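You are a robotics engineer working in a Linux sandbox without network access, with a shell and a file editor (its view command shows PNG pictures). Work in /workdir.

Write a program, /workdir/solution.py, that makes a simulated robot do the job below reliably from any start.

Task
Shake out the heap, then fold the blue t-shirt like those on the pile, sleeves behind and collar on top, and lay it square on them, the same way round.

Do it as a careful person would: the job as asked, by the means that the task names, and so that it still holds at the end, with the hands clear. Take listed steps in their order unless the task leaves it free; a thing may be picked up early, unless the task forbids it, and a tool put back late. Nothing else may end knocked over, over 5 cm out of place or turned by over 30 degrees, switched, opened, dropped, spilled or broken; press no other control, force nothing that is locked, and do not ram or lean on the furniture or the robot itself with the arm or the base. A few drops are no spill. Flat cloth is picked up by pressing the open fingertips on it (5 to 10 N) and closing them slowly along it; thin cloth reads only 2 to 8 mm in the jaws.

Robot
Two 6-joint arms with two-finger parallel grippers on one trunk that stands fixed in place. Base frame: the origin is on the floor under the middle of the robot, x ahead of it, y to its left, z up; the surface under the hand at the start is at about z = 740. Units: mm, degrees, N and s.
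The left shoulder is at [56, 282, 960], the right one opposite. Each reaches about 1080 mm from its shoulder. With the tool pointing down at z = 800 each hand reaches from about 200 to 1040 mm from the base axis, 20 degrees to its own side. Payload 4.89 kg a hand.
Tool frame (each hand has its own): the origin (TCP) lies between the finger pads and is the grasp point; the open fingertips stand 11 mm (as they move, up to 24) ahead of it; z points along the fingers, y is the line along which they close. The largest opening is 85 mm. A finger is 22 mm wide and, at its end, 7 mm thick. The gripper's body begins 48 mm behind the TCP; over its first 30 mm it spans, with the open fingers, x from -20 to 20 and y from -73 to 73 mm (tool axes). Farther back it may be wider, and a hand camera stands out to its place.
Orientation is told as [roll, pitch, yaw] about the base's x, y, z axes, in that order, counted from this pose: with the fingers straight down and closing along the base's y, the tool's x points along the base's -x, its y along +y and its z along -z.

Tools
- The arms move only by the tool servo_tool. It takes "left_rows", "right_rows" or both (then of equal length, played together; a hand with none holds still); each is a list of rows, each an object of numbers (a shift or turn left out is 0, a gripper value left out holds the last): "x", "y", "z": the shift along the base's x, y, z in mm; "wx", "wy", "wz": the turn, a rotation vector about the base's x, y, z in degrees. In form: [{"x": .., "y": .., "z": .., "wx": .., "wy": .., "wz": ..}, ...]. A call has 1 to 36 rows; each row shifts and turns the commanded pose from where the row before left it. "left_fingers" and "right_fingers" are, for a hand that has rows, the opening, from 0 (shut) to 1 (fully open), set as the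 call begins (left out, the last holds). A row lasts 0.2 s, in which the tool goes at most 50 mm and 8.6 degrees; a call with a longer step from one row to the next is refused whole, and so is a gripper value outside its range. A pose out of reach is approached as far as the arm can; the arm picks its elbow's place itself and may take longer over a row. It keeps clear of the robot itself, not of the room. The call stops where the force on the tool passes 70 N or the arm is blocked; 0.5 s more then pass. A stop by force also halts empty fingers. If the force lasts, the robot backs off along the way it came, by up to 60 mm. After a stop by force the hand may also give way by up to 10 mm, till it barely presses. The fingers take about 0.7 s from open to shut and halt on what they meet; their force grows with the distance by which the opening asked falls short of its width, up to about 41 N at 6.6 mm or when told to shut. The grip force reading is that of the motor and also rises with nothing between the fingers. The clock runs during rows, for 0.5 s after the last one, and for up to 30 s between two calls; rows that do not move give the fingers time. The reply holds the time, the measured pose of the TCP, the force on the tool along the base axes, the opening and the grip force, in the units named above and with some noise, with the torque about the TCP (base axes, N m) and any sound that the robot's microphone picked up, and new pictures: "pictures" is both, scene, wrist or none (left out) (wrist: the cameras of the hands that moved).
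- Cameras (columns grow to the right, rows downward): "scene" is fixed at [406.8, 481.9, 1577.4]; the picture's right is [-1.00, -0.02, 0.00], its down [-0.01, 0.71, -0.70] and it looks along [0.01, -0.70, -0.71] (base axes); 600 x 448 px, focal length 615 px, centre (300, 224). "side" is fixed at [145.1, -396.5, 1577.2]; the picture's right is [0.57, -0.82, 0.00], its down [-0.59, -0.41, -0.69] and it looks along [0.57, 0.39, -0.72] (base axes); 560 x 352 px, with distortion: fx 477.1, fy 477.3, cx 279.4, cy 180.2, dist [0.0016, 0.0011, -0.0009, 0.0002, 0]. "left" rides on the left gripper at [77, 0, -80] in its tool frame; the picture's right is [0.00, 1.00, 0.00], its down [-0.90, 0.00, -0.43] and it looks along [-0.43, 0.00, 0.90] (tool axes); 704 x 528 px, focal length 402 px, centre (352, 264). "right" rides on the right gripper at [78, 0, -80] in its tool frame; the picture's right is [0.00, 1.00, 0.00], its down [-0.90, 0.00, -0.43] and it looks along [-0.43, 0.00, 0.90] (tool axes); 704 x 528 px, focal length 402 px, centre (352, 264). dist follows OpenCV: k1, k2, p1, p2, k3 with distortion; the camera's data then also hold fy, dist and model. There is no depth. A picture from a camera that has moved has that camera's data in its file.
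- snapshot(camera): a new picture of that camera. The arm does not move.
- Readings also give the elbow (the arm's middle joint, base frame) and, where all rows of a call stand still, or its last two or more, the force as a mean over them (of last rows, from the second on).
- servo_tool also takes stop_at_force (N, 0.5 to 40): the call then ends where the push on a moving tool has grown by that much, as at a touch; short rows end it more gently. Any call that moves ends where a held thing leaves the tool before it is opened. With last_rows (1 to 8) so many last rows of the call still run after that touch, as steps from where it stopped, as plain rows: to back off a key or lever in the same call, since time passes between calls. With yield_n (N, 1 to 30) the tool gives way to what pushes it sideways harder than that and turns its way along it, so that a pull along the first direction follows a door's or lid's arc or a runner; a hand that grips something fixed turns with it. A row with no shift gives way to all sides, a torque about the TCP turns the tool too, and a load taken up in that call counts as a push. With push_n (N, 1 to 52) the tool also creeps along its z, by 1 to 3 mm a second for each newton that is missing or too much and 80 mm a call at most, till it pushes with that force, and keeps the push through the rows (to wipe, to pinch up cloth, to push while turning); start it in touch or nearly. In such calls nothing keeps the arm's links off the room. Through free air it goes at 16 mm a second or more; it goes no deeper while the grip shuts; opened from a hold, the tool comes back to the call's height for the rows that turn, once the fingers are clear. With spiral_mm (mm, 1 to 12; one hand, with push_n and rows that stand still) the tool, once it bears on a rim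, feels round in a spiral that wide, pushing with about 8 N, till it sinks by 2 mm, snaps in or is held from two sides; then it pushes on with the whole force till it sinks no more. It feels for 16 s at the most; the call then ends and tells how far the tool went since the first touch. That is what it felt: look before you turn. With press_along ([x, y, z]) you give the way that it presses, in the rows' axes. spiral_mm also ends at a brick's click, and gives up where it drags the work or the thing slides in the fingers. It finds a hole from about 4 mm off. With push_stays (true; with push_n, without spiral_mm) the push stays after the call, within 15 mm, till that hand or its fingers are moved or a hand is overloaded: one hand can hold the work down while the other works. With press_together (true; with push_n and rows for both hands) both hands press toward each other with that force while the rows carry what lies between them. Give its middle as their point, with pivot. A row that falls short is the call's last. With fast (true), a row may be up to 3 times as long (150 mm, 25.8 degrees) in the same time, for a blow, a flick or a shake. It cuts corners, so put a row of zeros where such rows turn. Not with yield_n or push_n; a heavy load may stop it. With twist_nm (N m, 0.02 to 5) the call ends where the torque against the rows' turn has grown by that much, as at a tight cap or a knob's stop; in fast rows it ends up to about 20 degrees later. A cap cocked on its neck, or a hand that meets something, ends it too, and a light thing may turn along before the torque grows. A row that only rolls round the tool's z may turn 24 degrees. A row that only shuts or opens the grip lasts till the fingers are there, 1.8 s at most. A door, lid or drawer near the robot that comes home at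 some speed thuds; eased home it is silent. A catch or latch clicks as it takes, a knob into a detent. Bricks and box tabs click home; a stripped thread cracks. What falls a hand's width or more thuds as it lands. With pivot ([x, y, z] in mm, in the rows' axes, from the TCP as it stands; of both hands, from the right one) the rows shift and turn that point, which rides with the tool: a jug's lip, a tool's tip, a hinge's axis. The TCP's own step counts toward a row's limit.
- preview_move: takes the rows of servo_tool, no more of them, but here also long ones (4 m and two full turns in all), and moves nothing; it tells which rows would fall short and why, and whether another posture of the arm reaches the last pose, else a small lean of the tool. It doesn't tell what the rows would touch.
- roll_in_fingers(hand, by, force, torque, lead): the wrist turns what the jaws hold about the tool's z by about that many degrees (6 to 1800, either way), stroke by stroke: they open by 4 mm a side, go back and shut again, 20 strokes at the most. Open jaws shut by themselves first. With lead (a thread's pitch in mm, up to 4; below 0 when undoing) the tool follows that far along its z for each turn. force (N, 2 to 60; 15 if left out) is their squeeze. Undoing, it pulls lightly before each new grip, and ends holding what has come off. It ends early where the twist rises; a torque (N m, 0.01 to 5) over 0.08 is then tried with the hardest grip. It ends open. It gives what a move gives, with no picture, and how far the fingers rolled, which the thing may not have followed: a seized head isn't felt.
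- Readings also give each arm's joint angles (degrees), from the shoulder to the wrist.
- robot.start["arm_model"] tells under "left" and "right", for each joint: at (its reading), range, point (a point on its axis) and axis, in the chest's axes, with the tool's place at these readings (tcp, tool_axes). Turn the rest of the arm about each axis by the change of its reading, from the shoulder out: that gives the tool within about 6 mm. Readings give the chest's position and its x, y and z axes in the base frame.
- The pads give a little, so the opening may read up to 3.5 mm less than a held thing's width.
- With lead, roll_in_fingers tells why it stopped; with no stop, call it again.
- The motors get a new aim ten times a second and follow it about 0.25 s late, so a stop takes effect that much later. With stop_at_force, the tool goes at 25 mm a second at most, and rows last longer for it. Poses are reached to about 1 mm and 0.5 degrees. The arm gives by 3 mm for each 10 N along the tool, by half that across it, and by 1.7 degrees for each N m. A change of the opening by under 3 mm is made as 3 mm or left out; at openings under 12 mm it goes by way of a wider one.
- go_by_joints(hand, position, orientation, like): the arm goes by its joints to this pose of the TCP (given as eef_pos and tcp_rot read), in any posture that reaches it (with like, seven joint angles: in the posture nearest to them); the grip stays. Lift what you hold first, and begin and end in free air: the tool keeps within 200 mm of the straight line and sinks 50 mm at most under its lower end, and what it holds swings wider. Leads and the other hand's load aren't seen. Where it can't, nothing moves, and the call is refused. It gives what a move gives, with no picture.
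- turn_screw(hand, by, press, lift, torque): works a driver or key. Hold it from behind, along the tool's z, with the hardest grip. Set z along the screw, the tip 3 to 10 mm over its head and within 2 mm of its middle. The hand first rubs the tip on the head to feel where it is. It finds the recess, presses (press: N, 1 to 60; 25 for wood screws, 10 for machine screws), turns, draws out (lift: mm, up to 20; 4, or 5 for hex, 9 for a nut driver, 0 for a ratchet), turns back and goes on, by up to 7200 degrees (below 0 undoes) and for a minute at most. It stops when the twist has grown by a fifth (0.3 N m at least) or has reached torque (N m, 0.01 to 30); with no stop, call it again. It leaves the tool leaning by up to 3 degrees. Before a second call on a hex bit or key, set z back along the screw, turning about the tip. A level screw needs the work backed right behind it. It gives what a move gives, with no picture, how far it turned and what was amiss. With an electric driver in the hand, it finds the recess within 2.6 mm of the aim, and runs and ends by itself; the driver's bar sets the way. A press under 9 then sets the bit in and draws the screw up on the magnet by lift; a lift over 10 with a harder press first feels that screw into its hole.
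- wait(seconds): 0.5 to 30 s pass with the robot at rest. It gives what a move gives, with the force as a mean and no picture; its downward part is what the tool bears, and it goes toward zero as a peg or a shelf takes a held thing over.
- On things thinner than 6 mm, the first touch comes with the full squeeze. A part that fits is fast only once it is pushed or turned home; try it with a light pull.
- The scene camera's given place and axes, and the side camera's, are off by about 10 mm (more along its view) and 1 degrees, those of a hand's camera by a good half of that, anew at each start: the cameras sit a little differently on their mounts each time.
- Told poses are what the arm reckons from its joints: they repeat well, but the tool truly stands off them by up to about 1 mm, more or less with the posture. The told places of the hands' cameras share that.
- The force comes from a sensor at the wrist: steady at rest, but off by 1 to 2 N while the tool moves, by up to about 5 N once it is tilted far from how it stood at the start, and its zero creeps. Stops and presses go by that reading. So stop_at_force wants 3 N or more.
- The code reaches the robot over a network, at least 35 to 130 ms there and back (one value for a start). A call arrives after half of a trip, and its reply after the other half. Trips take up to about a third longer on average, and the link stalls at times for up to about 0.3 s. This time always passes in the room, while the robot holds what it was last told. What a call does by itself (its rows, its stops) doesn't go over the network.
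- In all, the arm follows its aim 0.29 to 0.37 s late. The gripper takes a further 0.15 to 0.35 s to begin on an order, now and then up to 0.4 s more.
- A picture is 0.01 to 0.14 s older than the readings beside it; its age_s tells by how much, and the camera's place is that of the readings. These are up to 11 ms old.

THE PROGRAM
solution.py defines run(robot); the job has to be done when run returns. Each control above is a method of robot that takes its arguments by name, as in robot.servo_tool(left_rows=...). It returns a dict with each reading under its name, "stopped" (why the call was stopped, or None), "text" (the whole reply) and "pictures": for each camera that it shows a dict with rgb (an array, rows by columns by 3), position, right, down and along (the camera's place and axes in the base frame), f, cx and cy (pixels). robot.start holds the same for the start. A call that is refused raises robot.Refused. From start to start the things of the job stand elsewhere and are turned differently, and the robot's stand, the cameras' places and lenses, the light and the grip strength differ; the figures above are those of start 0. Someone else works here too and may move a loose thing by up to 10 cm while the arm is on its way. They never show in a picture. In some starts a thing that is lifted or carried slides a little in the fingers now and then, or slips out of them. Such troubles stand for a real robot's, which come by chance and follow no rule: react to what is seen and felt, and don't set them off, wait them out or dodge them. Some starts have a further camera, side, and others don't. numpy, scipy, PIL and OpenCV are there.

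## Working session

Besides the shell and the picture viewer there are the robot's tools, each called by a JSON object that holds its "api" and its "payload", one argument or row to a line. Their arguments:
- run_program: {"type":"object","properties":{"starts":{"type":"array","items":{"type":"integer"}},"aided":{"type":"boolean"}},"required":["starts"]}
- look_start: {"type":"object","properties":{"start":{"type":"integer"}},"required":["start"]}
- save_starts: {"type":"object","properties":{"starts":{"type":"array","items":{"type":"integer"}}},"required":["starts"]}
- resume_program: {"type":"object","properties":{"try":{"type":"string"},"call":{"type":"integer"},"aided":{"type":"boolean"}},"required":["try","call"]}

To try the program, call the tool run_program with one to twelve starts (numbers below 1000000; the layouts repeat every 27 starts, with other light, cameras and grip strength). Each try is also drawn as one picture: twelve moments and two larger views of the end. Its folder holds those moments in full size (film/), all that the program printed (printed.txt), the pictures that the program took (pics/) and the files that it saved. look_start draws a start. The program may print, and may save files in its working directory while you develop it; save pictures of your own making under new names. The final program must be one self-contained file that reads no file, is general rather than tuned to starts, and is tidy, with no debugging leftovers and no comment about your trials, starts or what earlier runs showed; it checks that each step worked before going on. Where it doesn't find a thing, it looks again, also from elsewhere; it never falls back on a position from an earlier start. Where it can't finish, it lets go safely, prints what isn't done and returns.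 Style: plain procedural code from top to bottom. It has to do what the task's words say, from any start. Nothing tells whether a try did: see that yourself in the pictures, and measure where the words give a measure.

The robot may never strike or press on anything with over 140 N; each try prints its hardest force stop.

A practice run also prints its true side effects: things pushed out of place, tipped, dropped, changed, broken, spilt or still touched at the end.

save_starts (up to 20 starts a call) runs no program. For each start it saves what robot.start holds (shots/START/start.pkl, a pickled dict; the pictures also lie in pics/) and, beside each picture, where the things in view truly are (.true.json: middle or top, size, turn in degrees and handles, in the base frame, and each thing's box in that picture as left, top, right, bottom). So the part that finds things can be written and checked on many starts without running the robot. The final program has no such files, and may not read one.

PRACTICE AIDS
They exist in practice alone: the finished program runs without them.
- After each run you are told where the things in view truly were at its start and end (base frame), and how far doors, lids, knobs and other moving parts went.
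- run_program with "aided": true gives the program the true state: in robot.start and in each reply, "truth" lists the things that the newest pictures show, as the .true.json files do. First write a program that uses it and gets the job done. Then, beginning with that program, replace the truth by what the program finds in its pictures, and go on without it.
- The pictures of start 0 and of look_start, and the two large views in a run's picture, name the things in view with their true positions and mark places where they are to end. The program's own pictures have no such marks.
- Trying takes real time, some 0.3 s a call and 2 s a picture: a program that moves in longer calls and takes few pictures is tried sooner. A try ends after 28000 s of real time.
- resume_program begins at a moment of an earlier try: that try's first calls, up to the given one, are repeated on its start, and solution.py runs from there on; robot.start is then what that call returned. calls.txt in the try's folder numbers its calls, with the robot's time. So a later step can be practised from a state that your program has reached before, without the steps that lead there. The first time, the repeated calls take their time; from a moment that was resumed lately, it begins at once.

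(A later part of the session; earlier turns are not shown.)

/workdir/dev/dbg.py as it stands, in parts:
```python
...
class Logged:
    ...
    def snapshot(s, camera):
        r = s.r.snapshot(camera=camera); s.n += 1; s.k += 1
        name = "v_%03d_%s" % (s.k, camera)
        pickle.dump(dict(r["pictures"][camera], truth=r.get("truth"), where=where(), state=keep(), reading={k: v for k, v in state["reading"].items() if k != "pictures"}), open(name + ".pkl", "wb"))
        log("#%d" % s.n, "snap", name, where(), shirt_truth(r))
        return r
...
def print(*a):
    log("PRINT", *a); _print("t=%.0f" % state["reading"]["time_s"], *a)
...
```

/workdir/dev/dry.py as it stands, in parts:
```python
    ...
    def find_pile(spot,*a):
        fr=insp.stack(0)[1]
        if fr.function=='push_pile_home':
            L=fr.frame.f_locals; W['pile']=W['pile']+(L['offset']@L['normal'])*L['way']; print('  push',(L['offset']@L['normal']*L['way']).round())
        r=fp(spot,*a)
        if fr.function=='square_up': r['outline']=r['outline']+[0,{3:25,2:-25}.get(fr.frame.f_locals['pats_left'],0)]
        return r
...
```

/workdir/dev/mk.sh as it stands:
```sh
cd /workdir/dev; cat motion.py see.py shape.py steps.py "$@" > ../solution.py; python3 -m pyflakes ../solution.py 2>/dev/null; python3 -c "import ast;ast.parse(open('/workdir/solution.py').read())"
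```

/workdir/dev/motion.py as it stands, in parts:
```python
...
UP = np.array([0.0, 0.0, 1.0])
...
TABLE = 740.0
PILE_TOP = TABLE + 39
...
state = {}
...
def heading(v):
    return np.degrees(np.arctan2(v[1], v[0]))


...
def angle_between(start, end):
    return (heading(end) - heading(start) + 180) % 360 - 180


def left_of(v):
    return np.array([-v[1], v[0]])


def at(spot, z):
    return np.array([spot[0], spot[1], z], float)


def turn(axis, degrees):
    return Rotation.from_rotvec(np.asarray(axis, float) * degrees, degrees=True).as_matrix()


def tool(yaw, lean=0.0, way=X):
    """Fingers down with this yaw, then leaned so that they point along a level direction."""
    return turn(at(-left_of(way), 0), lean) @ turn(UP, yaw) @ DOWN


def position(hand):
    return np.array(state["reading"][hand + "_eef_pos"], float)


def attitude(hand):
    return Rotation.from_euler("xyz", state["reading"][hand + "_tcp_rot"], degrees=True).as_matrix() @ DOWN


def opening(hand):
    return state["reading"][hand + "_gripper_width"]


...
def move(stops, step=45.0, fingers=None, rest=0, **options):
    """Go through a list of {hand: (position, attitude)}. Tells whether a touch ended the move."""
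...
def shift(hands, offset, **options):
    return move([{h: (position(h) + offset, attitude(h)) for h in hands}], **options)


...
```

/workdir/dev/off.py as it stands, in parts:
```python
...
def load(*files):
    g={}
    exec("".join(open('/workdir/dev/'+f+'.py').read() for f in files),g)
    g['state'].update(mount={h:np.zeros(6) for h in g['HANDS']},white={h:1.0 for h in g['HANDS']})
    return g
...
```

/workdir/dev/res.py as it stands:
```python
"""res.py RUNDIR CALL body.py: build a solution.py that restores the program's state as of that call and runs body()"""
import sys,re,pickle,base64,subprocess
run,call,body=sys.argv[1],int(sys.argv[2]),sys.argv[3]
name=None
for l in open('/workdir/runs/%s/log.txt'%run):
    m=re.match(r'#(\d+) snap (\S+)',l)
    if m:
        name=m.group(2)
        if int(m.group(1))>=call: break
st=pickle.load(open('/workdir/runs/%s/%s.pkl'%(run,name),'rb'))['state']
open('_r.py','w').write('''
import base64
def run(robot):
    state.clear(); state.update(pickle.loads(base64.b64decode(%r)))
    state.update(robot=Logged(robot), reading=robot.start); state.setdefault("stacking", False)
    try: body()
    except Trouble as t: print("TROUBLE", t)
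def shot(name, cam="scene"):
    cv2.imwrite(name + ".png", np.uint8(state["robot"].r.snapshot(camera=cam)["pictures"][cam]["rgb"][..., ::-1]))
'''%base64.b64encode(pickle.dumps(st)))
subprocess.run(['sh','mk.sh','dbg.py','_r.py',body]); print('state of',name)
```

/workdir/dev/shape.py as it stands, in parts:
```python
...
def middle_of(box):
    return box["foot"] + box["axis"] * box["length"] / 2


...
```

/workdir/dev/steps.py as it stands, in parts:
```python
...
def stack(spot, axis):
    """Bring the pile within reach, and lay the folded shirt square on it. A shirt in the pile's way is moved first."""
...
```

View /workdir/runs/043_start62/film.png

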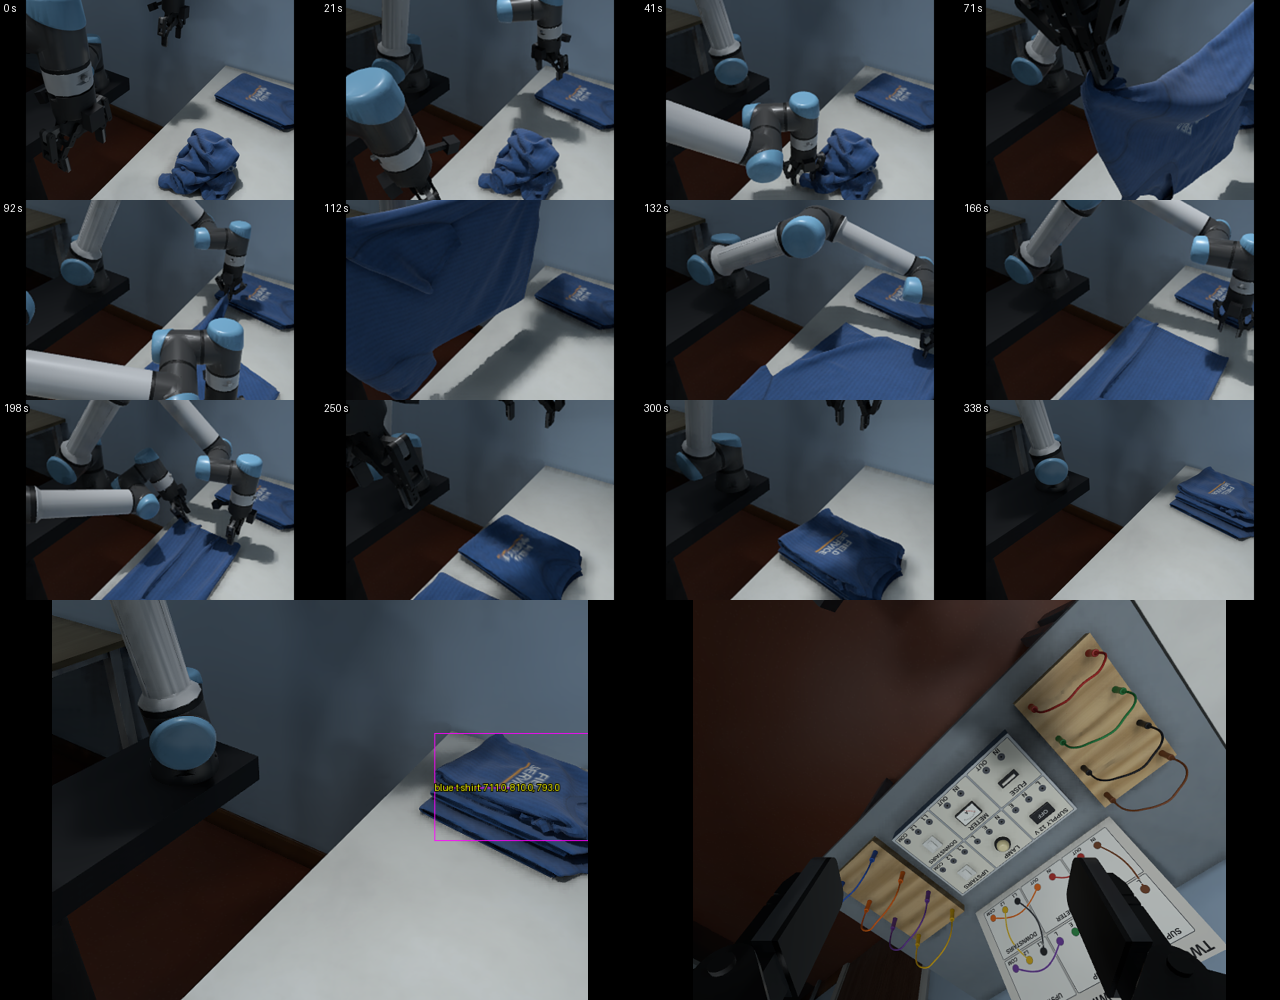

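```bash
cd /workdir; sed -n 340,420p runs/043_start62/log.txt | cut -c1-230; cat runs/043_start62/printed.txt; cat dev/b3.py
```

```text
     right [695.8, 120.0, 770.1] [-6.4, 2.6, 0.2] F [-1.8, -1.1, 12.4] w 9.2 28.6 [32.3, 63.5, 0.0, 45.7, 103.6, 94.0, 32.2]
#132 fold_and_stack/stack/lay_package/hang_package/pinch/pinch/shift t=268.2 real=2119 
     left [513.5, 120.0, 771.1] [-6.3, -3.3, -0.2] F [0.1, -1.0, 3.2] w 6.8 18.6 [16.9, 27.5, 0.0, 121.1, 153.5, 84.9, 16.7]
     right [695.4, 119.9, 772.0] [-6.3, 3.3, 0.2] F [-0.1, -0.2, 4.5] w 8.8 27.9 [32.2, 63.6, 0.0, 45.2, 102.6, 93.6, 31.9]
#133 fold_and_stack/stack/lay_package/hang_package t=273.1 real=2212 
     left [512.8, -88.0, 1168.6] [-2.7, -3.1, 0.3] F [0.3, -0.1, -0.6] w 6.8 17.9 [36.8, 22.3, 0.0, 60.4, 86.8, 89.8, 37.1]
     right [695.5, -90.7, 1166.9] [2.3, 3.4, 0.0] F [-0.2, 0.2, -1.6] w 8.5 27.4 [15.5, 33.1, 0.0, 42.5, 72.9, 86.9, 15.5]
#134 fold_and_stack/stack/lay_package t=279.1 real=2303 
     left [813.1, 404.7, 1169.6] [45.2, 0.0, -98.5] F [-2.1, -2.0, -0.7] w 6.5 17.4 [-14.3, 15.6, 0.0, 88.7, 147.2, 74.1, -106.5]
     right [784.8, 222.9, 1166.3] [53.8, 11.3, -97.4] F [0.3, 0.6, -2.0] w 7.9 25.4 [41.2, 58.3, 0.0, 24.3, 129.6, 121.9, 130.2]
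#135 fold_and_stack/stack/lay_package t=283.9 real=2382 
     left [504.4, 449.7, 819.0] [26.5, -4.4, -97.3] F [0.3, -1.5, 0.7] w 6.5 17.6 [-32.9, 12.9, 0.0, 148.1, 179.5, 70.1, -125.8]
     right [475.0, 270.6, 815.7] [40.3, 1.3, -98.0] F [1.7, -0.3, -0.3] w 7.9 25.6 [59.7, 53.5, 0.0, 75.2, 147.7, 126.3, 151.9]
#136 fold_and_stack/stack/lay_package/let_go/set_fingers t=285.5 real=2401 
     left [504.4, 449.4, 818.6] [26.3, -4.4, -97.2] F [-0.9, -0.7, 0.0] w 22.3 0.1 [-32.7, 12.9, 0.0, 148.0, 179.3, 70.3, -125.7]
     right [475.2, 270.6, 815.7] [40.3, 1.3, -98.0] F [0.9, -0.3, -0.7] w 22.0 0.4 [59.6, 53.5, 0.0, 75.2, 147.7, 126.3, 151.9]
#137 fold_and_stack/stack/lay_package/let_go/shift t=286.9 real=2418 
     left [456.8, 455.8, 864.6] [19.5, -4.7, -96.7] F [-0.6, -0.5, -0.4] w 22.3 0.1 [-35.7, -5.3, 0.0, 148.0, 154.4, 73.6, -129.9]
     right [425.9, 276.9, 861.5] [37.7, 2.7, -97.9] F [0.9, -0.2, -1.1] w 22.0 0.0 [62.5, 47.3, 0.0, 77.7, 141.9, 124.3, 156.1]
#138 fold_and_stack/stack/lay_package/let_go/shift t=288.1 real=2421 
     left [457.6, 456.2, 954.6] [19.4, -4.6, -96.7] F [-0.6, -0.9, -0.5] w 22.3 0.2 [-35.6, -18.9, 0.0, 139.7, 132.5, 73.8, -129.8]
     right [426.4, 276.5, 950.8] [37.6, 2.8, -98.0] F [0.2, -0.3, -0.9] w 22.0 0.0 [62.4, 41.0, 0.0, 74.3, 132.2, 124.2, 156.0]
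#139 fold_and_stack/stack/lay_package/park t=293.0 real=2425 
     left [420.1, 641.3, 1279.8] [0.0, -0.3, -45.1] F [-0.1, -0.2, 0.0] w 85.1 0.0 [-50.2, -8.8, 0.0, 77.6, 68.7, 89.7, -95.3]
     right [419.9, -499.6, 1280.5] [0.1, -0.2, -45.1] F [-0.1, -0.2, -0.3] w 84.8 0.0 [-33.8, -16.2, 0.0, 83.0, 67.1, 89.9, 11.3]
#140 fold_and_stack/stack/square_up/find_pile/look t=296.4 real=2427 
     left [648.4, 277.2, 1246.8] [0.1, 12.2, -90.0] F [-0.7, 1.0, 0.6] w 85.1 0.0 [5.7, 18.1, 0.0, 53.9, 70.8, 102.2, -84.1]
     right [419.7, -500.0, 1280.8] [-0.1, -0.2, -45.1] F [0.3, 0.3, -0.3] w 84.8 0.0 [-33.7, -16.1, 0.0, 82.9, 67.1, 90.1, 11.4]
#141 snap v_040_left fold_and_stack/stack/square_up/find_pile/look [([[826.0, 417.0, 789.0], [764.0, 259.0, 789.0], [693.0, 393.0, 786.0], [657.0, 263.0, 805.0]], [794.0, 292.0, 781.0], 823.0, [[453.0, 238.0, 798.0], [802.0, 212.0
INSPECT 10 fold_and_stack/stack/square_up/find_pile area 93088 print 6212 views 1
BOX fold_and_stack/stack/square_up/find_pile foot [469.8, 360.2] mid [644.7, 338.7] axis -7.0 w 268 l 353
OVERHANG fold_and_stack/stack/square_up 15.9 left 8 right 1 near 16 far -3
#142 tidy_up/put_down/set_fingers t=298.8 real=2430 
     left [648.6, 277.0, 1246.4] [0.1, 12.2, -89.9] F [-0.3, 0.9, 0.7] w 50.0 0.1 [5.7, 18.1, 0.0, 54.0, 70.9, 102.1, -84.1]
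     right [419.8, -500.0, 1280.7] [-0.1, -0.2, -45.1] F [0.6, 0.3, -0.3] w 84.8 0.0 [-33.7, -16.1, 0.0, 82.9, 67.1, 90.1, 11.4]
#143 tidy_up/put_down/shift t=299.8 real=2431 
     left [649.5, 277.7, 1247.2] [0.1, 12.2, -89.9] F [-0.5, 1.3, 0.2] w 50.4 0.2 [5.7, 18.2, 0.0, 53.6, 70.7, 102.1, -84.1]
     right [419.8, -500.0, 1280.7] [-0.1, -0.2, -45.1] F [0.5, 0.1, -0.5] w 84.8 0.0 [-33.7, -16.1, 0.0, 82.9, 67.1, 90.1, 11.4]
#144 tidy_up/put_down/park t=302.9 real=2433 
     left [419.7, 639.5, 1279.9] [-0.2, -0.4, -45.1] F [0.2, -0.4, 0.1] w 85.1 0.1 [-50.2, -8.8, 0.0, 77.5, 68.5, 89.6, -95.3]
     right [419.8, -499.9, 1280.7] [-0.1, -0.2, -45.1] F [0.4, 0.1, -0.2] w 84.8 0.0 [-33.8, -16.1, 0.0, 82.9, 67.1, 90.1, 11.4]
#145 tidy_up/put_down/set_fingers t=304.6 real=2435 
     left [420.0, 639.4, 1280.0] [-0.2, -0.2, -45.2] F [0.3, -0.3, -0.1] w 85.1 0.0 [-50.0, -8.8, 0.0, 77.5, 68.5, 89.8, -95.2]
     right [419.8, -499.9, 1280.8] [-0.1, -0.2, -45.1] F [0.1, -0.1, -0.4] w 50.0 0.1 [-33.7, -16.1, 0.0, 82.9, 67.1, 90.1, 11.4]
#146 tidy_up/put_down/shift t=305.6 real=2435 
     left [419.9, 639.5, 1280.0] [-0.2, -0.2, -45.1] F [0.3, -0.6, 0.0] w 85.1 0.1 [-50.0, -8.8, 0.0, 77.5, 68.5, 89.8, -95.2]
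     right [419.6, -499.6, 1281.8] [-0.1, -0.2, -45.1] F [0.2, -0.1, -0.2] w 50.0 0.0 [-33.7, -16.1, 0.0, 82.7, 66.9, 90.1, 11.4]
#147 tidy_up/put_down/park t=307.2 real=2436 
     left [419.9, 639.5, 1280.0] [-0.2, -0.2, -45.1] F [0.3, -0.7, 0.0] w 85.1 0.1 [-50.0, -8.8, 0.0, 77.5, 68.5, 89.8, -95.2]
     right [420.3, -500.4, 1280.2] [-0.1, -0.2, -45.1] F [0.3, 0.3, -0.5] w 84.8 0.1 [-33.8, -16.0, 0.0, 83.0, 67.2, 90.1, 11.3]
#148 tidy_up/push_pile_home t=311.5 real=2440 
     left [620.9, 151.9, 850.6] [0.0, 19.9, -98.0] F [-0.6, 0.4, 0.8] w 85.1 0.1 [20.6, 31.8, 0.0, 95.0, 122.4, 109.4, -76.6]
     right [420.3, -500.4, 1280.2] [-0.1, -0.2, -45.1] F [0.1, 0.2, -0.4] w 84.8 0.0 [-33.8, -16.0, 0.0, 83.0, 67.2, 90.1, 11.3]
#149 tidy_up/push_pile_home/shift t=316.0 real=2443 
     left [621.4, 152.3, 757.4] [0.0, 19.9, -97.9] F [-0.5, 0.9, 1.0] w 85.1 0.1 [20.5, 40.4, 0.0, 97.6, 133.4, 109.4, -76.6]
     right [420.3, -500.4, 1280.2] [-0.1, -0.2, -45.1] F [0.2, 0.5, -0.5] w 84.8 0.2 [-33.8, -16.0, 0.0, 83.0, 67.2, 90.1, 11.3]
#150 tidy_up/push_pile_home t=323.7 real=2593 
     left [699.4, 646.8, 766.6] [0.1, 19.8, -98.2] F [-2.7, -10.5, 21.8] w 88.0 0.1 [-25.1, 41.8, 0.0, 98.7, 151.8, 106.4, -124.9]
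     right [419.6, -501.3, 1280.2] [0.0, -0.2, -45.1] F [0.1, 0.1, -0.1] w 84.8 0.0 [-33.8, -16.0, 0.0, 83.0, 67.2, 90.1, 11.3]
#151 tidy_up/push_pile_home t=325.3 real=2604 
     left [695.2, 626.2, 886.4] [0.1, 20.1, -98.1] F [-0.8, 1.3, -0.2] w 85.1 0.0 [-23.4, 29.5, 0.0, 97.4, 137.8, 107.0, -123.2]
     right [420.2, -500.4, 1280.3] [-0.1, -0.2, -45.1] F [-0.1, 0.5, -0.2] w 84.8 0.0 [-33.8, -16.0, 0.0, 83.0, 67.2, 90.1, 11.3]
#152 tidy_up/push_pile_home/find_pile/look t=328.0 real=2606 
     left [723.7, 740.5, 1246.0] [-0.2, 12.1, -90.0] F [-0.6, 0.7, 0.2] w 85.1 0.0 [-32.9, 36.4, 0.0, 28.0, 70.8, 100.2, -123.4]
     right [420.2, -500.5, 1280.3] [-0.1, -0.2, -45.1] F [0.1, 0.4, -0.2] w 84.8 0.1 [-33.8, -16.0, 0.0, 83.0, 67.2, 90.1, 11.3]
#153 snap v_041_left tidy_up/push_pile_home/find_pile/look [([[910.0, 887.0, 789.0], [845.0, 732.0, 789.0], [777.0, 868.0, 786.0], [739.0, 738.0, 805.0]], [876.0, 764.0, 781.0], 822.0, [[534.0, 717.0, 798.0], [883.0, 684.0, 781.0]
INSPECT 11 tidy_up/push_pile_home/find_pile area 111188 print 6848 views 1
BOX tidy_up/push_pile_home/find_pile foot [549.5, 809.8] mid [724.7, 784.4] axis -8.2 w 324 l 354
#154 put_down/set_fingers t=330.4 real=2610 
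     left [723.9, 740.4, 1245.9] [-0.3, 12.1, -90.0] F [-0.7, 0.7, 0.3] w 50.4 0.0 [-32.8, 36.4, 0.0, 28.0, 70.8, 100.3, -123.4]
     right [420.2, -500.5, 1280.3] [-0.1, -0.2, -45.1] F [0.3, 0.5, -0.3] w 84.8 0.2 [-33.8, -16.0, 0.0, 83.0, 67.2, 90.1, 11.3]
#155 put_down/shift t=331.4 real=2610 
     left [723.8, 740.4, 1246.8] [-0.3, 12.1, -90.0] F [0.0, 0.7, 0.2] w 50.4 0.1 [-32.9, 36.5, 0.0, 27.6, 70.5, 100.3, -123.4]
     right [420.2, -500.5, 1280.3] [-0.1, -0.2, -45.1] F [-0.1, 0.6, 0.0] w 84.8 0.0 [-33.8, -16.0, 0.0, 83.0, 67.2, 90.1, 11.3]
#156 put_down/park t=333.9 real=2612 
     left [420.0, 639.9, 1280.2] [0.3, -0.3, -44.8] F [-0.2, 0.3, 0.3] w 85.1 0.2 [-50.1, -9.1, 0.0, 77.8, 69.0, 89.7, -95.0]
     right [420.2, -500.4, 1280.3] [-0.1, -0.2, -45.1] F [0.0, 0.3, -0.2] w 84.8 0.0 [-33.8, -16.0, 0.0, 83.0, 67.2, 90.1, 11.3]
#157 put_down/set_fingers t=335.7 real=2614 
     left [420.3, 640.1, 1280.2] [0.2, -0.2, -44.8] F [0.2, 0.0, 0.5] w 85.1 0.1 [-50.1, -9.0, 0.0, 77.7, 68.9, 89.8, -94.9]
     right [420.1, -500.6, 1280.3] [-0.1, -0.2, -45.1] F [0.1, 0.2, -0.3] w 50.0 0.1 [-33.8, -16.1, 0.0, 83.0, 67.2, 90.1, 11.3]
#158 put_down/shift t=336.6 real=2615 
def note(name):
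    pile = state["pile"]
    b = find_pile(middle_of(pile), pile["axis"], PILE_TOP + 12); o = b["outline"]
    al, be = (o - pile["foot"]) @ pile["axis"], (o - pile["foot"]) @ left_of(pile["axis"])
    print(name, "along %.0f %.0f" % (al.min(), al.max()), " ".join("%d: %.0f %.0f |" % (a, be[abs(al - a) < 25].max(), be[abs(al - a) < 25].min()) for a in (40, 120, 200, 280)))
    return b
def pat(side, ahead, gap=4, z=42):
    pile = state["pile"]; normal = -side * left_of(pile["axis"])
    spot = pile["foot"] + ahead * pile["axis"] - (pile["width"] / 2 + 11 + gap) * normal
    R = tool((heading(normal) + 135) % 180 - 135)
    move([{"left": (at(spot - 60 * normal, TABLE + h), R)} for h in (190, z)], fingers=85)
    move([{"left": (at(spot - d * normal, TABLE + h), R)} for d, h in ((0, z), (30, z), (30, 190))], step=16)
def body():
    lay_package(np.array([445.0, -190.0]), -Y)
    note("laid")
    pat(1, 270); note("pat left")
    pat(-1, 270); note("pat right")
    pat(1, 270, -3); note("pat left deeper")
```

```bash
cd /workdir/dev; python3 - <<'E'
import pickle
for f in ('v_040_left','v_041_left','v_015_left','v_035_left'):
    p=pickle.load(open('/workdir/runs/043_start62/%s.pkl'%f,'rb')); print(f,p['where'])
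    for t in p['truth'] or []: print('   ',t)
E
cat > p1.py <<'E'
LEAN, Z, STEP, SEG = 12, 14.5, 16, 1
def truth_now(tag):
    pile = find_pile(middle_of(state["pile"]), state["pile"]["axis"], PILE_TOP + 12)
    r = state["robot"].r.snapshot(camera="left")
    for t in r["truth"]:
        if "pile" in t["name"] or "shirt" in t["name"]: print(tag, {k: v for k, v in t.items() if k != "box"})
    print(tag, "size %.0f x %.0f" % (pile["width"], pile["length"]), "mid", middle_of(pile).round(), "home", middle_of(state["home"]).round())
def body():
    pile, home = state["pile"], state["home"]
    axis, twist = pile["axis"], angle_between(pile["axis"], home["axis"])
    middle = pile["foot"] + axis * home["length"] / 2
    offset = middle_of(home) - middle
    normal = max((axis, -axis, left_of(axis), -left_of(axis)), key=lambda side: side @ offset)
    depth, slant = (home["length"] + 20, 0) if abs(normal @ axis) > 0.5 else (home["width"], 0.4)
    way = normal + np.clip(offset @ left_of(normal) / (offset @ normal), -slant, slant) * left_of(normal)
    lever, twisting = -depth / 2 * way - 17 * normal, turn(UP, twist)
    spot, goal = middle + lever, middle + (offset @ normal) * way + twisting[:2, :2] @ lever
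    R = tool((heading(normal) + 135) % 180 - 135, LEAN, normal)
    move([{"left": (at(spot - 35 * normal, TABLE + z), R)} for z in (190, 110)], fingers=85)
    print("touch", shift(["left"], (Z - 110) * UP, stop_at_force=8))
    for s in np.linspace(0, 1, SEG + 1)[1:]:
        move([{"left": (at(spot + s * (goal - spot), TABLE + Z), turn(UP, twist * s) @ R)}], step=STEP)
        print(position("left").round(1), state["reading"]["left_contact_force"], opening("left"))
    shot("pushed", "side" if "side" in state["robot"].start["pictures"] else "scene")
    move([{"left": (position("left") + at(-25 * normal, up), attitude("left"))} for up in (0, 130)])
    state["pile"] = home
    truth_now("after")
E
sed -i 's/"side" if "side" in state\["robot"\].start\["pictures"\] else "scene"/"scene"/' p1.py
python3 res.py 043_start62 141 p1.py
```

```text
v_040_left fold_and_stack/stack/square_up/find_pile/look
    {'name': 'blue t-shirt', 'centre': [628.0, 334.0, 793.0], 'corners': [[453.0, 238.0, 798.0], [802.0, 212.0, 780.0], [821.0, 454.0, 786.0], [512.0, 483.0, 795.0]], 'top_z': 823.0, 'own_corners': [[826.0, 417.0, 789.0], [764.0, 259.0, 789.0], [693.0, 393.0, 786.0], [657.0, 263.0, 805.0]], 'lies_open': 0.27, 'neck': [794.0, 292.0, 781.0]}
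v_041_left tidy_up/push_pile_home/find_pile/look
    {'name': 'blue t-shirt', 'centre': [711.0, 810.0, 793.0], 'corners': [[534.0, 717.0, 798.0], [883.0, 684.0, 781.0], [907.0, 924.0, 777.0], [598.0, 962.0, 795.0]], 'top_z': 822.0, 'own_corners': [[910.0, 887.0, 789.0], [845.0, 732.0, 789.0], [777.0, 868.0, 786.0], [739.0, 738.0, 805.0]], 'lies_open': 0.26, 'neck': [876.0, 764.0, 781.0]}
v_015_left fold_and_stack/find_things/find_pile/look
    {'name': 'blue t-shirt', 'centre': [676.0, 295.0, 784.0], 'corners': [[591.0, 158.0, 747.0], [774.0, 207.0, 749.0], [750.0, 360.0, 801.0], [597.0, 378.0, 743.0]], 'top_z': 884.0, 'own_corners': [[582.0, 300.0, 744.0], [689.0, 312.0, 742.0], [578.0, 179.0, 752.0], [616.0, 364.0, 741.0]], 'lies_open': 0.12, 'neck': [781.0, 247.0, 744.0]}
v_035_left fold_and_stack/stack/draw_pile/find_pile/look
    {'name': 'blue t-shirt', 'centre': [608.0, -17.0, 753.0], 'corners': [[476.0, 122.0, 764.0], [495.0, -207.0, 746.0], [738.0, -174.0, 742.0], [730.0, 135.0, 763.0]], 'top_z': 789.0, 'own_corners': [[547.0, -207.0, 744.0], [644.0, -179.0, 745.0], [532.0, -63.0, 764.0], [681.0, -25.0, 753.0]], 'lies_open': 0.25, 'neck': [620.0, -174.0, 742.0]}
state of v_040_left
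```

{"api": "resume_program", "payload": {
  "try": "043_start62",
  "call": 141,
  "aided": true
}}

```text
start 62: the program ran to its end; ended at 316 s after 8 calls; force stops 0; side effects: none; picture: runs/044_start62/film.png
truly, at the start (base frame, mm): blue t-shirt middle [676.0, 295.0, 784.0], its own corners (two of the hem, then the upper outer ends) [[582.0, 300.0, 744.0], [689.0, 312.0, 742.0], [578.0, 179.0, 752.0], [616.0, 364.0, 741.0]], the middle of its top edge [781.0, 247.0, 744.0], 12% lying open
truly, at the end (base frame, mm): blue t-shirt middle [702.0, 815.0, 793.0], its own corners (two of the hem, then the upper outer ends) [[899.0, 898.0, 788.0], [838.0, 740.0, 789.0], [767.0, 874.0, 786.0], [731.0, 744.0, 805.0]], the middle of its top edge [868.0, 774.0, 781.0], 26% lying open
t=304 touch False
t=311 [698.7 650.7 754.8] [-1.3, -2.2, 0.6] 85.1
t=316 after {'name': 'blue t-shirt', 'centre': [702.0, 815.0, 793.0], 'corners': [[527.0, 718.0, 798.0], [877.0, 694.0, 781.0], [894.0, 937.0, 784.0], [585.0, 964.0, 795.0]], 'top_z': 822.0, 'own_corners': [[899.0, 898.0, 788.0], [838.0, 740.0, 789.0], [767.0, 874.0, 786.0], [731.0, 744.0, 805.0]], 'lies_open': 0.26, 'neck': [868.0, 774.0, 781.0]}
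t=316 after size 283 x 354 mid [718. 813.] home [724. 800.]
```

```bash
cd /workdir; ls runs/044_start62 runs/044_start62/film; cat runs/044_start62/log.txt | cut -c1-200 | grep -v "right \["; python3 - <<'E'
import cv2,numpy as np
a=cv2.imread('/workdir/runs/044_start62/pushed.png'); print(a.shape)
import pickle,glob
p=pickle.load(open(sorted(glob.glob('/workdir/runs/044_start62/v_*.pkl'))[-1],'rb')); b=np.uint8(p['rgb'][...,::-1])
q=pickle.load(open('/workdir/runs/043_start62/v_040_left.pkl','rb')); c=np.uint8(q['rgb'][...,::-1])
a=cv2.resize(a,(704,528))
cv2.imwrite('/workdir/dev/m.png',np.vstack([np.hstack([c,b]),np.hstack([a,cv2.resize(cv2.imread('/workdir/runs/044_start62/film.png')[600:,:640],(704,528))])]))
E
```

```text
runs/044_start62:
calls.txt
film
film.png
log.txt
pics
printed.txt
pushed.png
solution.py
top_00.png
v_001_left.pkl

runs/044_start62/film:
00_0s.png
01_21s.png
02_41s.png
03_66s.png
04_87s.png
05_106s.png
06_132s.png
07_166s.png
08_198s.png
09_235s.png
10_284s.png
11_316s.png
#1 body t=299.4 real=1098 
     left [622.0, 151.2, 850.1] [-0.1, 11.8, -98.0] F [-0.2, 0.6, 0.7] w 85.1 0.0 [17.7, 30.1, 0.0, 97.1, 125.1, 101.6, -80.1]
#2 body/shift t=304.0 real=1101 
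     left [622.2, 151.7, 754.4] [-0.1, 11.8, -98.0] F [-0.6, 0.0, 0.9] w 85.1 0.1 [17.7, 39.0, 0.0, 99.8, 136.8, 101.6, -80.1]
PRINT touch False
#3 body t=311.1 real=1166 
     left [698.7, 650.7, 754.8] [-0.1, 12.1, -98.0] F [-1.3, -2.2, 0.6] w 85.1 0.2 [-27.7, 42.3, 0.0, 96.5, 145.9, 99.9, -126.3]
PRINT [698.7, 650.7, 754.8] [-1.3, -2.2, 0.6] 85.1
#4 body t=312.7 real=1170 
     left [694.9, 625.8, 883.7] [0.0, 12.2, -98.0] F [-0.3, 0.2, 0.1] w 85.1 0.0 [-25.9, 29.6, 0.0, 94.8, 131.3, 100.1, -124.5]
#5 body/truth_now/find_pile/look t=315.5 real=1171 
     left [723.6, 740.9, 1246.5] [-0.1, 11.9, -89.9] F [-0.3, 0.0, 0.0] w 85.1 0.0 [-33.0, 36.4, 0.0, 28.0, 70.8, 100.0, -123.5]
#6 snap v_001_left body/truth_now/find_pile/look [([[899.0, 898.0, 788.0], [838.0, 740.0, 789.0], [767.0, 874.0, 786.0], [731.0, 744.0, 805.0]], [868.0, 774.0, 781.0], 822.0, [[527.0, 718.0, 798.0], [
INSPECT 0 body/truth_now/find_pile area 97412 print 6728 views 1
BOX body/truth_now/find_pile foot [542.0, 830.1] mid [718.3, 813.3] axis -5.5 w 283 l 354
PRINT after {'name': 'blue t-shirt', 'centre': [702.0, 815.0, 793.0], 'corners': [[527.0, 718.0, 798.0], [877.0, 694.0, 781.0], [894.0, 937.0, 784.0], [585.0, 964.0, 795.0]], 'top_z': 822.0, 'own_corn
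PRINT after size 283 x 354 mid [718.0, 813.0] home [724.0, 800.0]
(448, 600, 3)
```

View /workdir/dev/m.png

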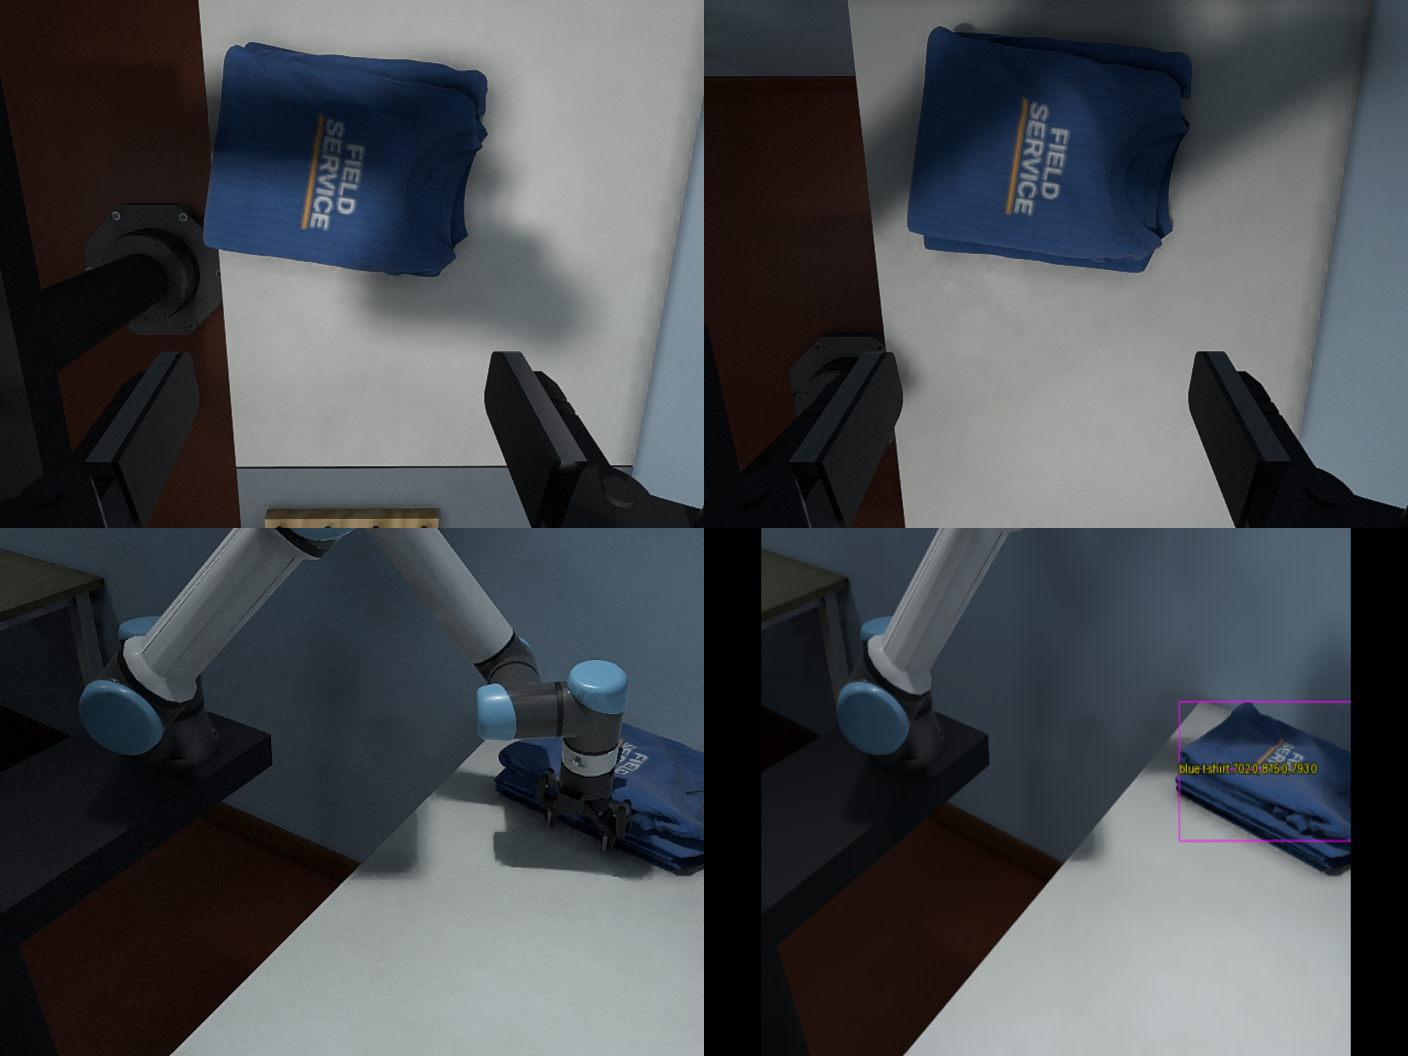

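```bash
cd /workdir/dev; sed -i 's/^LEAN, Z, STEP, SEG = .*/LEAN, Z, STEP, SEG = 12, 14.5, 36, 1/' p1.py; python3 res.py 043_start62 141 p1.py
```

```text
state of v_040_left
```

{"api": "resume_program", "payload": {
  "try": "043_start62",
  "call": 141,
  "aided": true
}}

```text
start 62: the program ran to its end; ended at 313 s after 8 calls; force stops 0; side effects: none; picture: runs/045_start62/film.png
truly, at the start (base frame, mm): blue t-shirt middle [676.0, 295.0, 784.0], its own corners (two of the hem, then the upper outer ends) [[582.0, 300.0, 744.0], [689.0, 312.0, 742.0], [578.0, 179.0, 752.0], [616.0, 364.0, 741.0]], the middle of its top edge [781.0, 247.0, 744.0], 12% lying open
truly, at the end (base frame, mm): blue t-shirt middle [702.0, 805.0, 793.0], its own corners (two of the hem, then the upper outer ends) [[897.0, 891.0, 789.0], [838.0, 732.0, 789.0], [765.0, 866.0, 786.0], [731.0, 735.0, 805.0]], the middle of its top edge [868.0, 765.0, 781.0], 27% lying open
t=304 touch False
t=308 [700.1 650.6 754.8] [-0.1, -1.8, 0.8] 85.1
t=312 after {'name': 'blue t-shirt', 'centre': [702.0, 805.0, 793.0], 'corners': [[528.0, 706.0, 797.0], [878.0, 686.0, 781.0], [892.0, 929.0, 786.0], [583.0, 954.0, 796.0]], 'top_z': 822.0, 'own_corners': [[897.0, 891.0, 789.0], [838.0, 732.0, 789.0], [765.0, 866.0, 786.0], [731.0, 735.0, 805.0]], 'lies_open': 0.27, 'neck': [868.0, 765.0, 781.0]}
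t=312 after size 273 x 353 mid [718. 809.] home [724. 800.]
```

```bash
cd /workdir/dev; sed -i 's/^LEAN, Z, STEP, SEG = .*/LEAN, Z, STEP, SEG = 12, 14.5, 6, 1/' p1.py; python3 res.py 043_start62 141 p1.py
```

```text
state of v_040_left
```

{"api": "resume_program", "payload": {
  "try": "043_start62",
  "call": 141,
  "aided": true
}}

```text
start 62: the program ran to its end; ended at 329 s after 10 calls; force stops 0; side effects: none; picture: runs/046_start62/film.png
truly, at the start (base frame, mm): blue t-shirt middle [676.0, 295.0, 784.0], its own corners (two of the hem, then the upper outer ends) [[582.0, 300.0, 744.0], [689.0, 312.0, 742.0], [578.0, 179.0, 752.0], [616.0, 364.0, 741.0]], the middle of its top edge [781.0, 247.0, 744.0], 12% lying open
truly, at the end (base frame, mm): blue t-shirt middle [704.0, 826.0, 793.0], its own corners (two of the hem, then the upper outer ends) [[900.0, 912.0, 789.0], [840.0, 752.0, 789.0], [767.0, 886.0, 786.0], [734.0, 755.0, 805.0]], the middle of its top edge [870.0, 786.0, 781.0], 26% lying open
t=304 touch False
t=324 [701.7 652.8 754.9] [-1.3, -1.9, 0.7] 85.1
t=328 after {'name': 'blue t-shirt', 'centre': [704.0, 826.0, 793.0], 'corners': [[530.0, 726.0, 798.0], [881.0, 706.0, 781.0], [895.0, 944.0, 771.0], [585.0, 974.0, 795.0]], 'top_z': 822.0, 'own_corners': [[900.0, 912.0, 789.0], [840.0, 752.0, 789.0], [767.0, 886.0, 786.0], [734.0, 755.0, 805.0]], 'lies_open': 0.26, 'neck': [870.0, 786.0, 781.0]}
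t=328 after size 287 x 353 mid [718. 817.] home [724. 800.]
```

```bash
cd /workdir/dev; cat > lb.py <<'E'
"""true corners of the laid shirt in the frame of the measured pile"""
import sys,glob,pickle,numpy as np
A=[]
for r in sys.argv[1:]:
  for r in sorted(glob.glob('/workdir/runs/'+r)):
    F=sorted(glob.glob(r+'/v_*.pkl')); P=[pickle.load(open(f,'rb')) for f in F]; W=[p['where'] for p in P]
    for n in [i for i in range(len(W)-1) if 'lay_package' in W[i] and 'lay_package' not in W[i+1] and 'find_pile' in W[i+1]]:
        p=P[n+1]; b=p['state']['pile']; t=[x for x in p['truth'] or [] if 'own_corners' in x]
        if not t: continue
        t=t[0]; ax=b['axis']; M=np.stack([ax,[-ax[1],ax[0]]],1)
        c=(np.array(t['corners']+[t['centre']]+[t['neck']])[:,:2]-b['foot'])@M
        A.append(c); print(r[-11:], 'ax %.0f'%np.degrees(np.arctan2(ax[1],ax[0])), c.round().astype(int).tolist(), t['top_z'])
A=np.array(A); print(A.mean(0).round(1).tolist()); print(A.std(0).round(1).tolist())
E
python3 lb.py '043*' '042*'
```

```text
043_start31 ax -3 [[1, 130], [-2, -121], [330, -111], [311, 143], [155, 6], [332, 12]] 819.0
043_start33 ax -3 [[-2, 126], [3, -124], [332, -120], [307, 143], [156, 1], [330, 0]] 825.0
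043_start39 ax 8 [[3, 136], [-2, -130], [318, -126], [321, 128], [156, 2], [329, 7]] 819.0
043_start42 ax -7 [[10, -127], [329, -113], [313, 122], [-7, 124], [159, -2], [326, -9]] 828.0
043_start45 ax -4 [[9, -123], [339, -129], [304, 147], [8, 118], [162, -2], [335, -22]] 818.0
043_start46 ax -10 [[-2, -130], [325, -121], [314, 128], [12, 132], [153, 1], [328, -1]] 817.0
043_start48 ax 5 [[16, 134], [4, -124], [326, -124], [317, 146], [164, -2], [339, -3]] 825.0
043_start52 ax 3 [[-1, 120], [-3, -132], [323, -132], [312, 130], [155, -3], [329, -14]] 816.0
043_start61 ax -5 [[9, -113], [335, -147], [319, 151], [18, 124], [174, -3], [350, 13]] 819.0
043_start62 ax -8 [[-6, -125], [343, -102], [328, 140], [18, 126], [154, -6], [324, -24]] 823.0
043_start71 ax 9 [[4, 119], [1, -123], [350, -117], [323, 140], [161, 0], [342, 6]] 817.0
043_start80 ax -1 [[7, 125], [12, -124], [352, -130], [316, 142], [166, 0], [346, 5]] 817.0
042_start31 ax -3 [[10, -114], [351, -148], [331, 110], [11, 148], [174, -17], [326, 23]] 833.0
042_start56 ax -11 [[4, -129], [326, -122], [330, 125], [5, 119], [162, 2], [333, -7]] 822.0
042_start62 ax -8 [[24, -225], [79, -536], [280, -512], [239, -199], [159, -359], [183, -510]] 785.0
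042_start71 ax 9 [[-14, 120], [18, -127], [337, -133], [304, 152], [159, 8], [330, 22]] 822.0
042_start76 ax 0 [[2, 132], [5, -125], [335, -103], [314, 139], [156, 3], [331, 7]] 818.0
[[4.4, 3.4], [144.9, -149.8], [324.8, -40.3], [184.1, 115.0], [160.3, -21.8], [324.3, -29.1]]
[[8.4, 133.2], [160.5, 97.1], [16.4, 170.0], [147.3, 79.2], [6.1, 84.6], [36.1, 120.8]]
```

```bash
cd /workdir/dev; python3 fin2.py '043_start[3-4]*'; cp m.png m2.png; python3 fin2.py '043_start[5-8]*'
```

```text
(no output)
```

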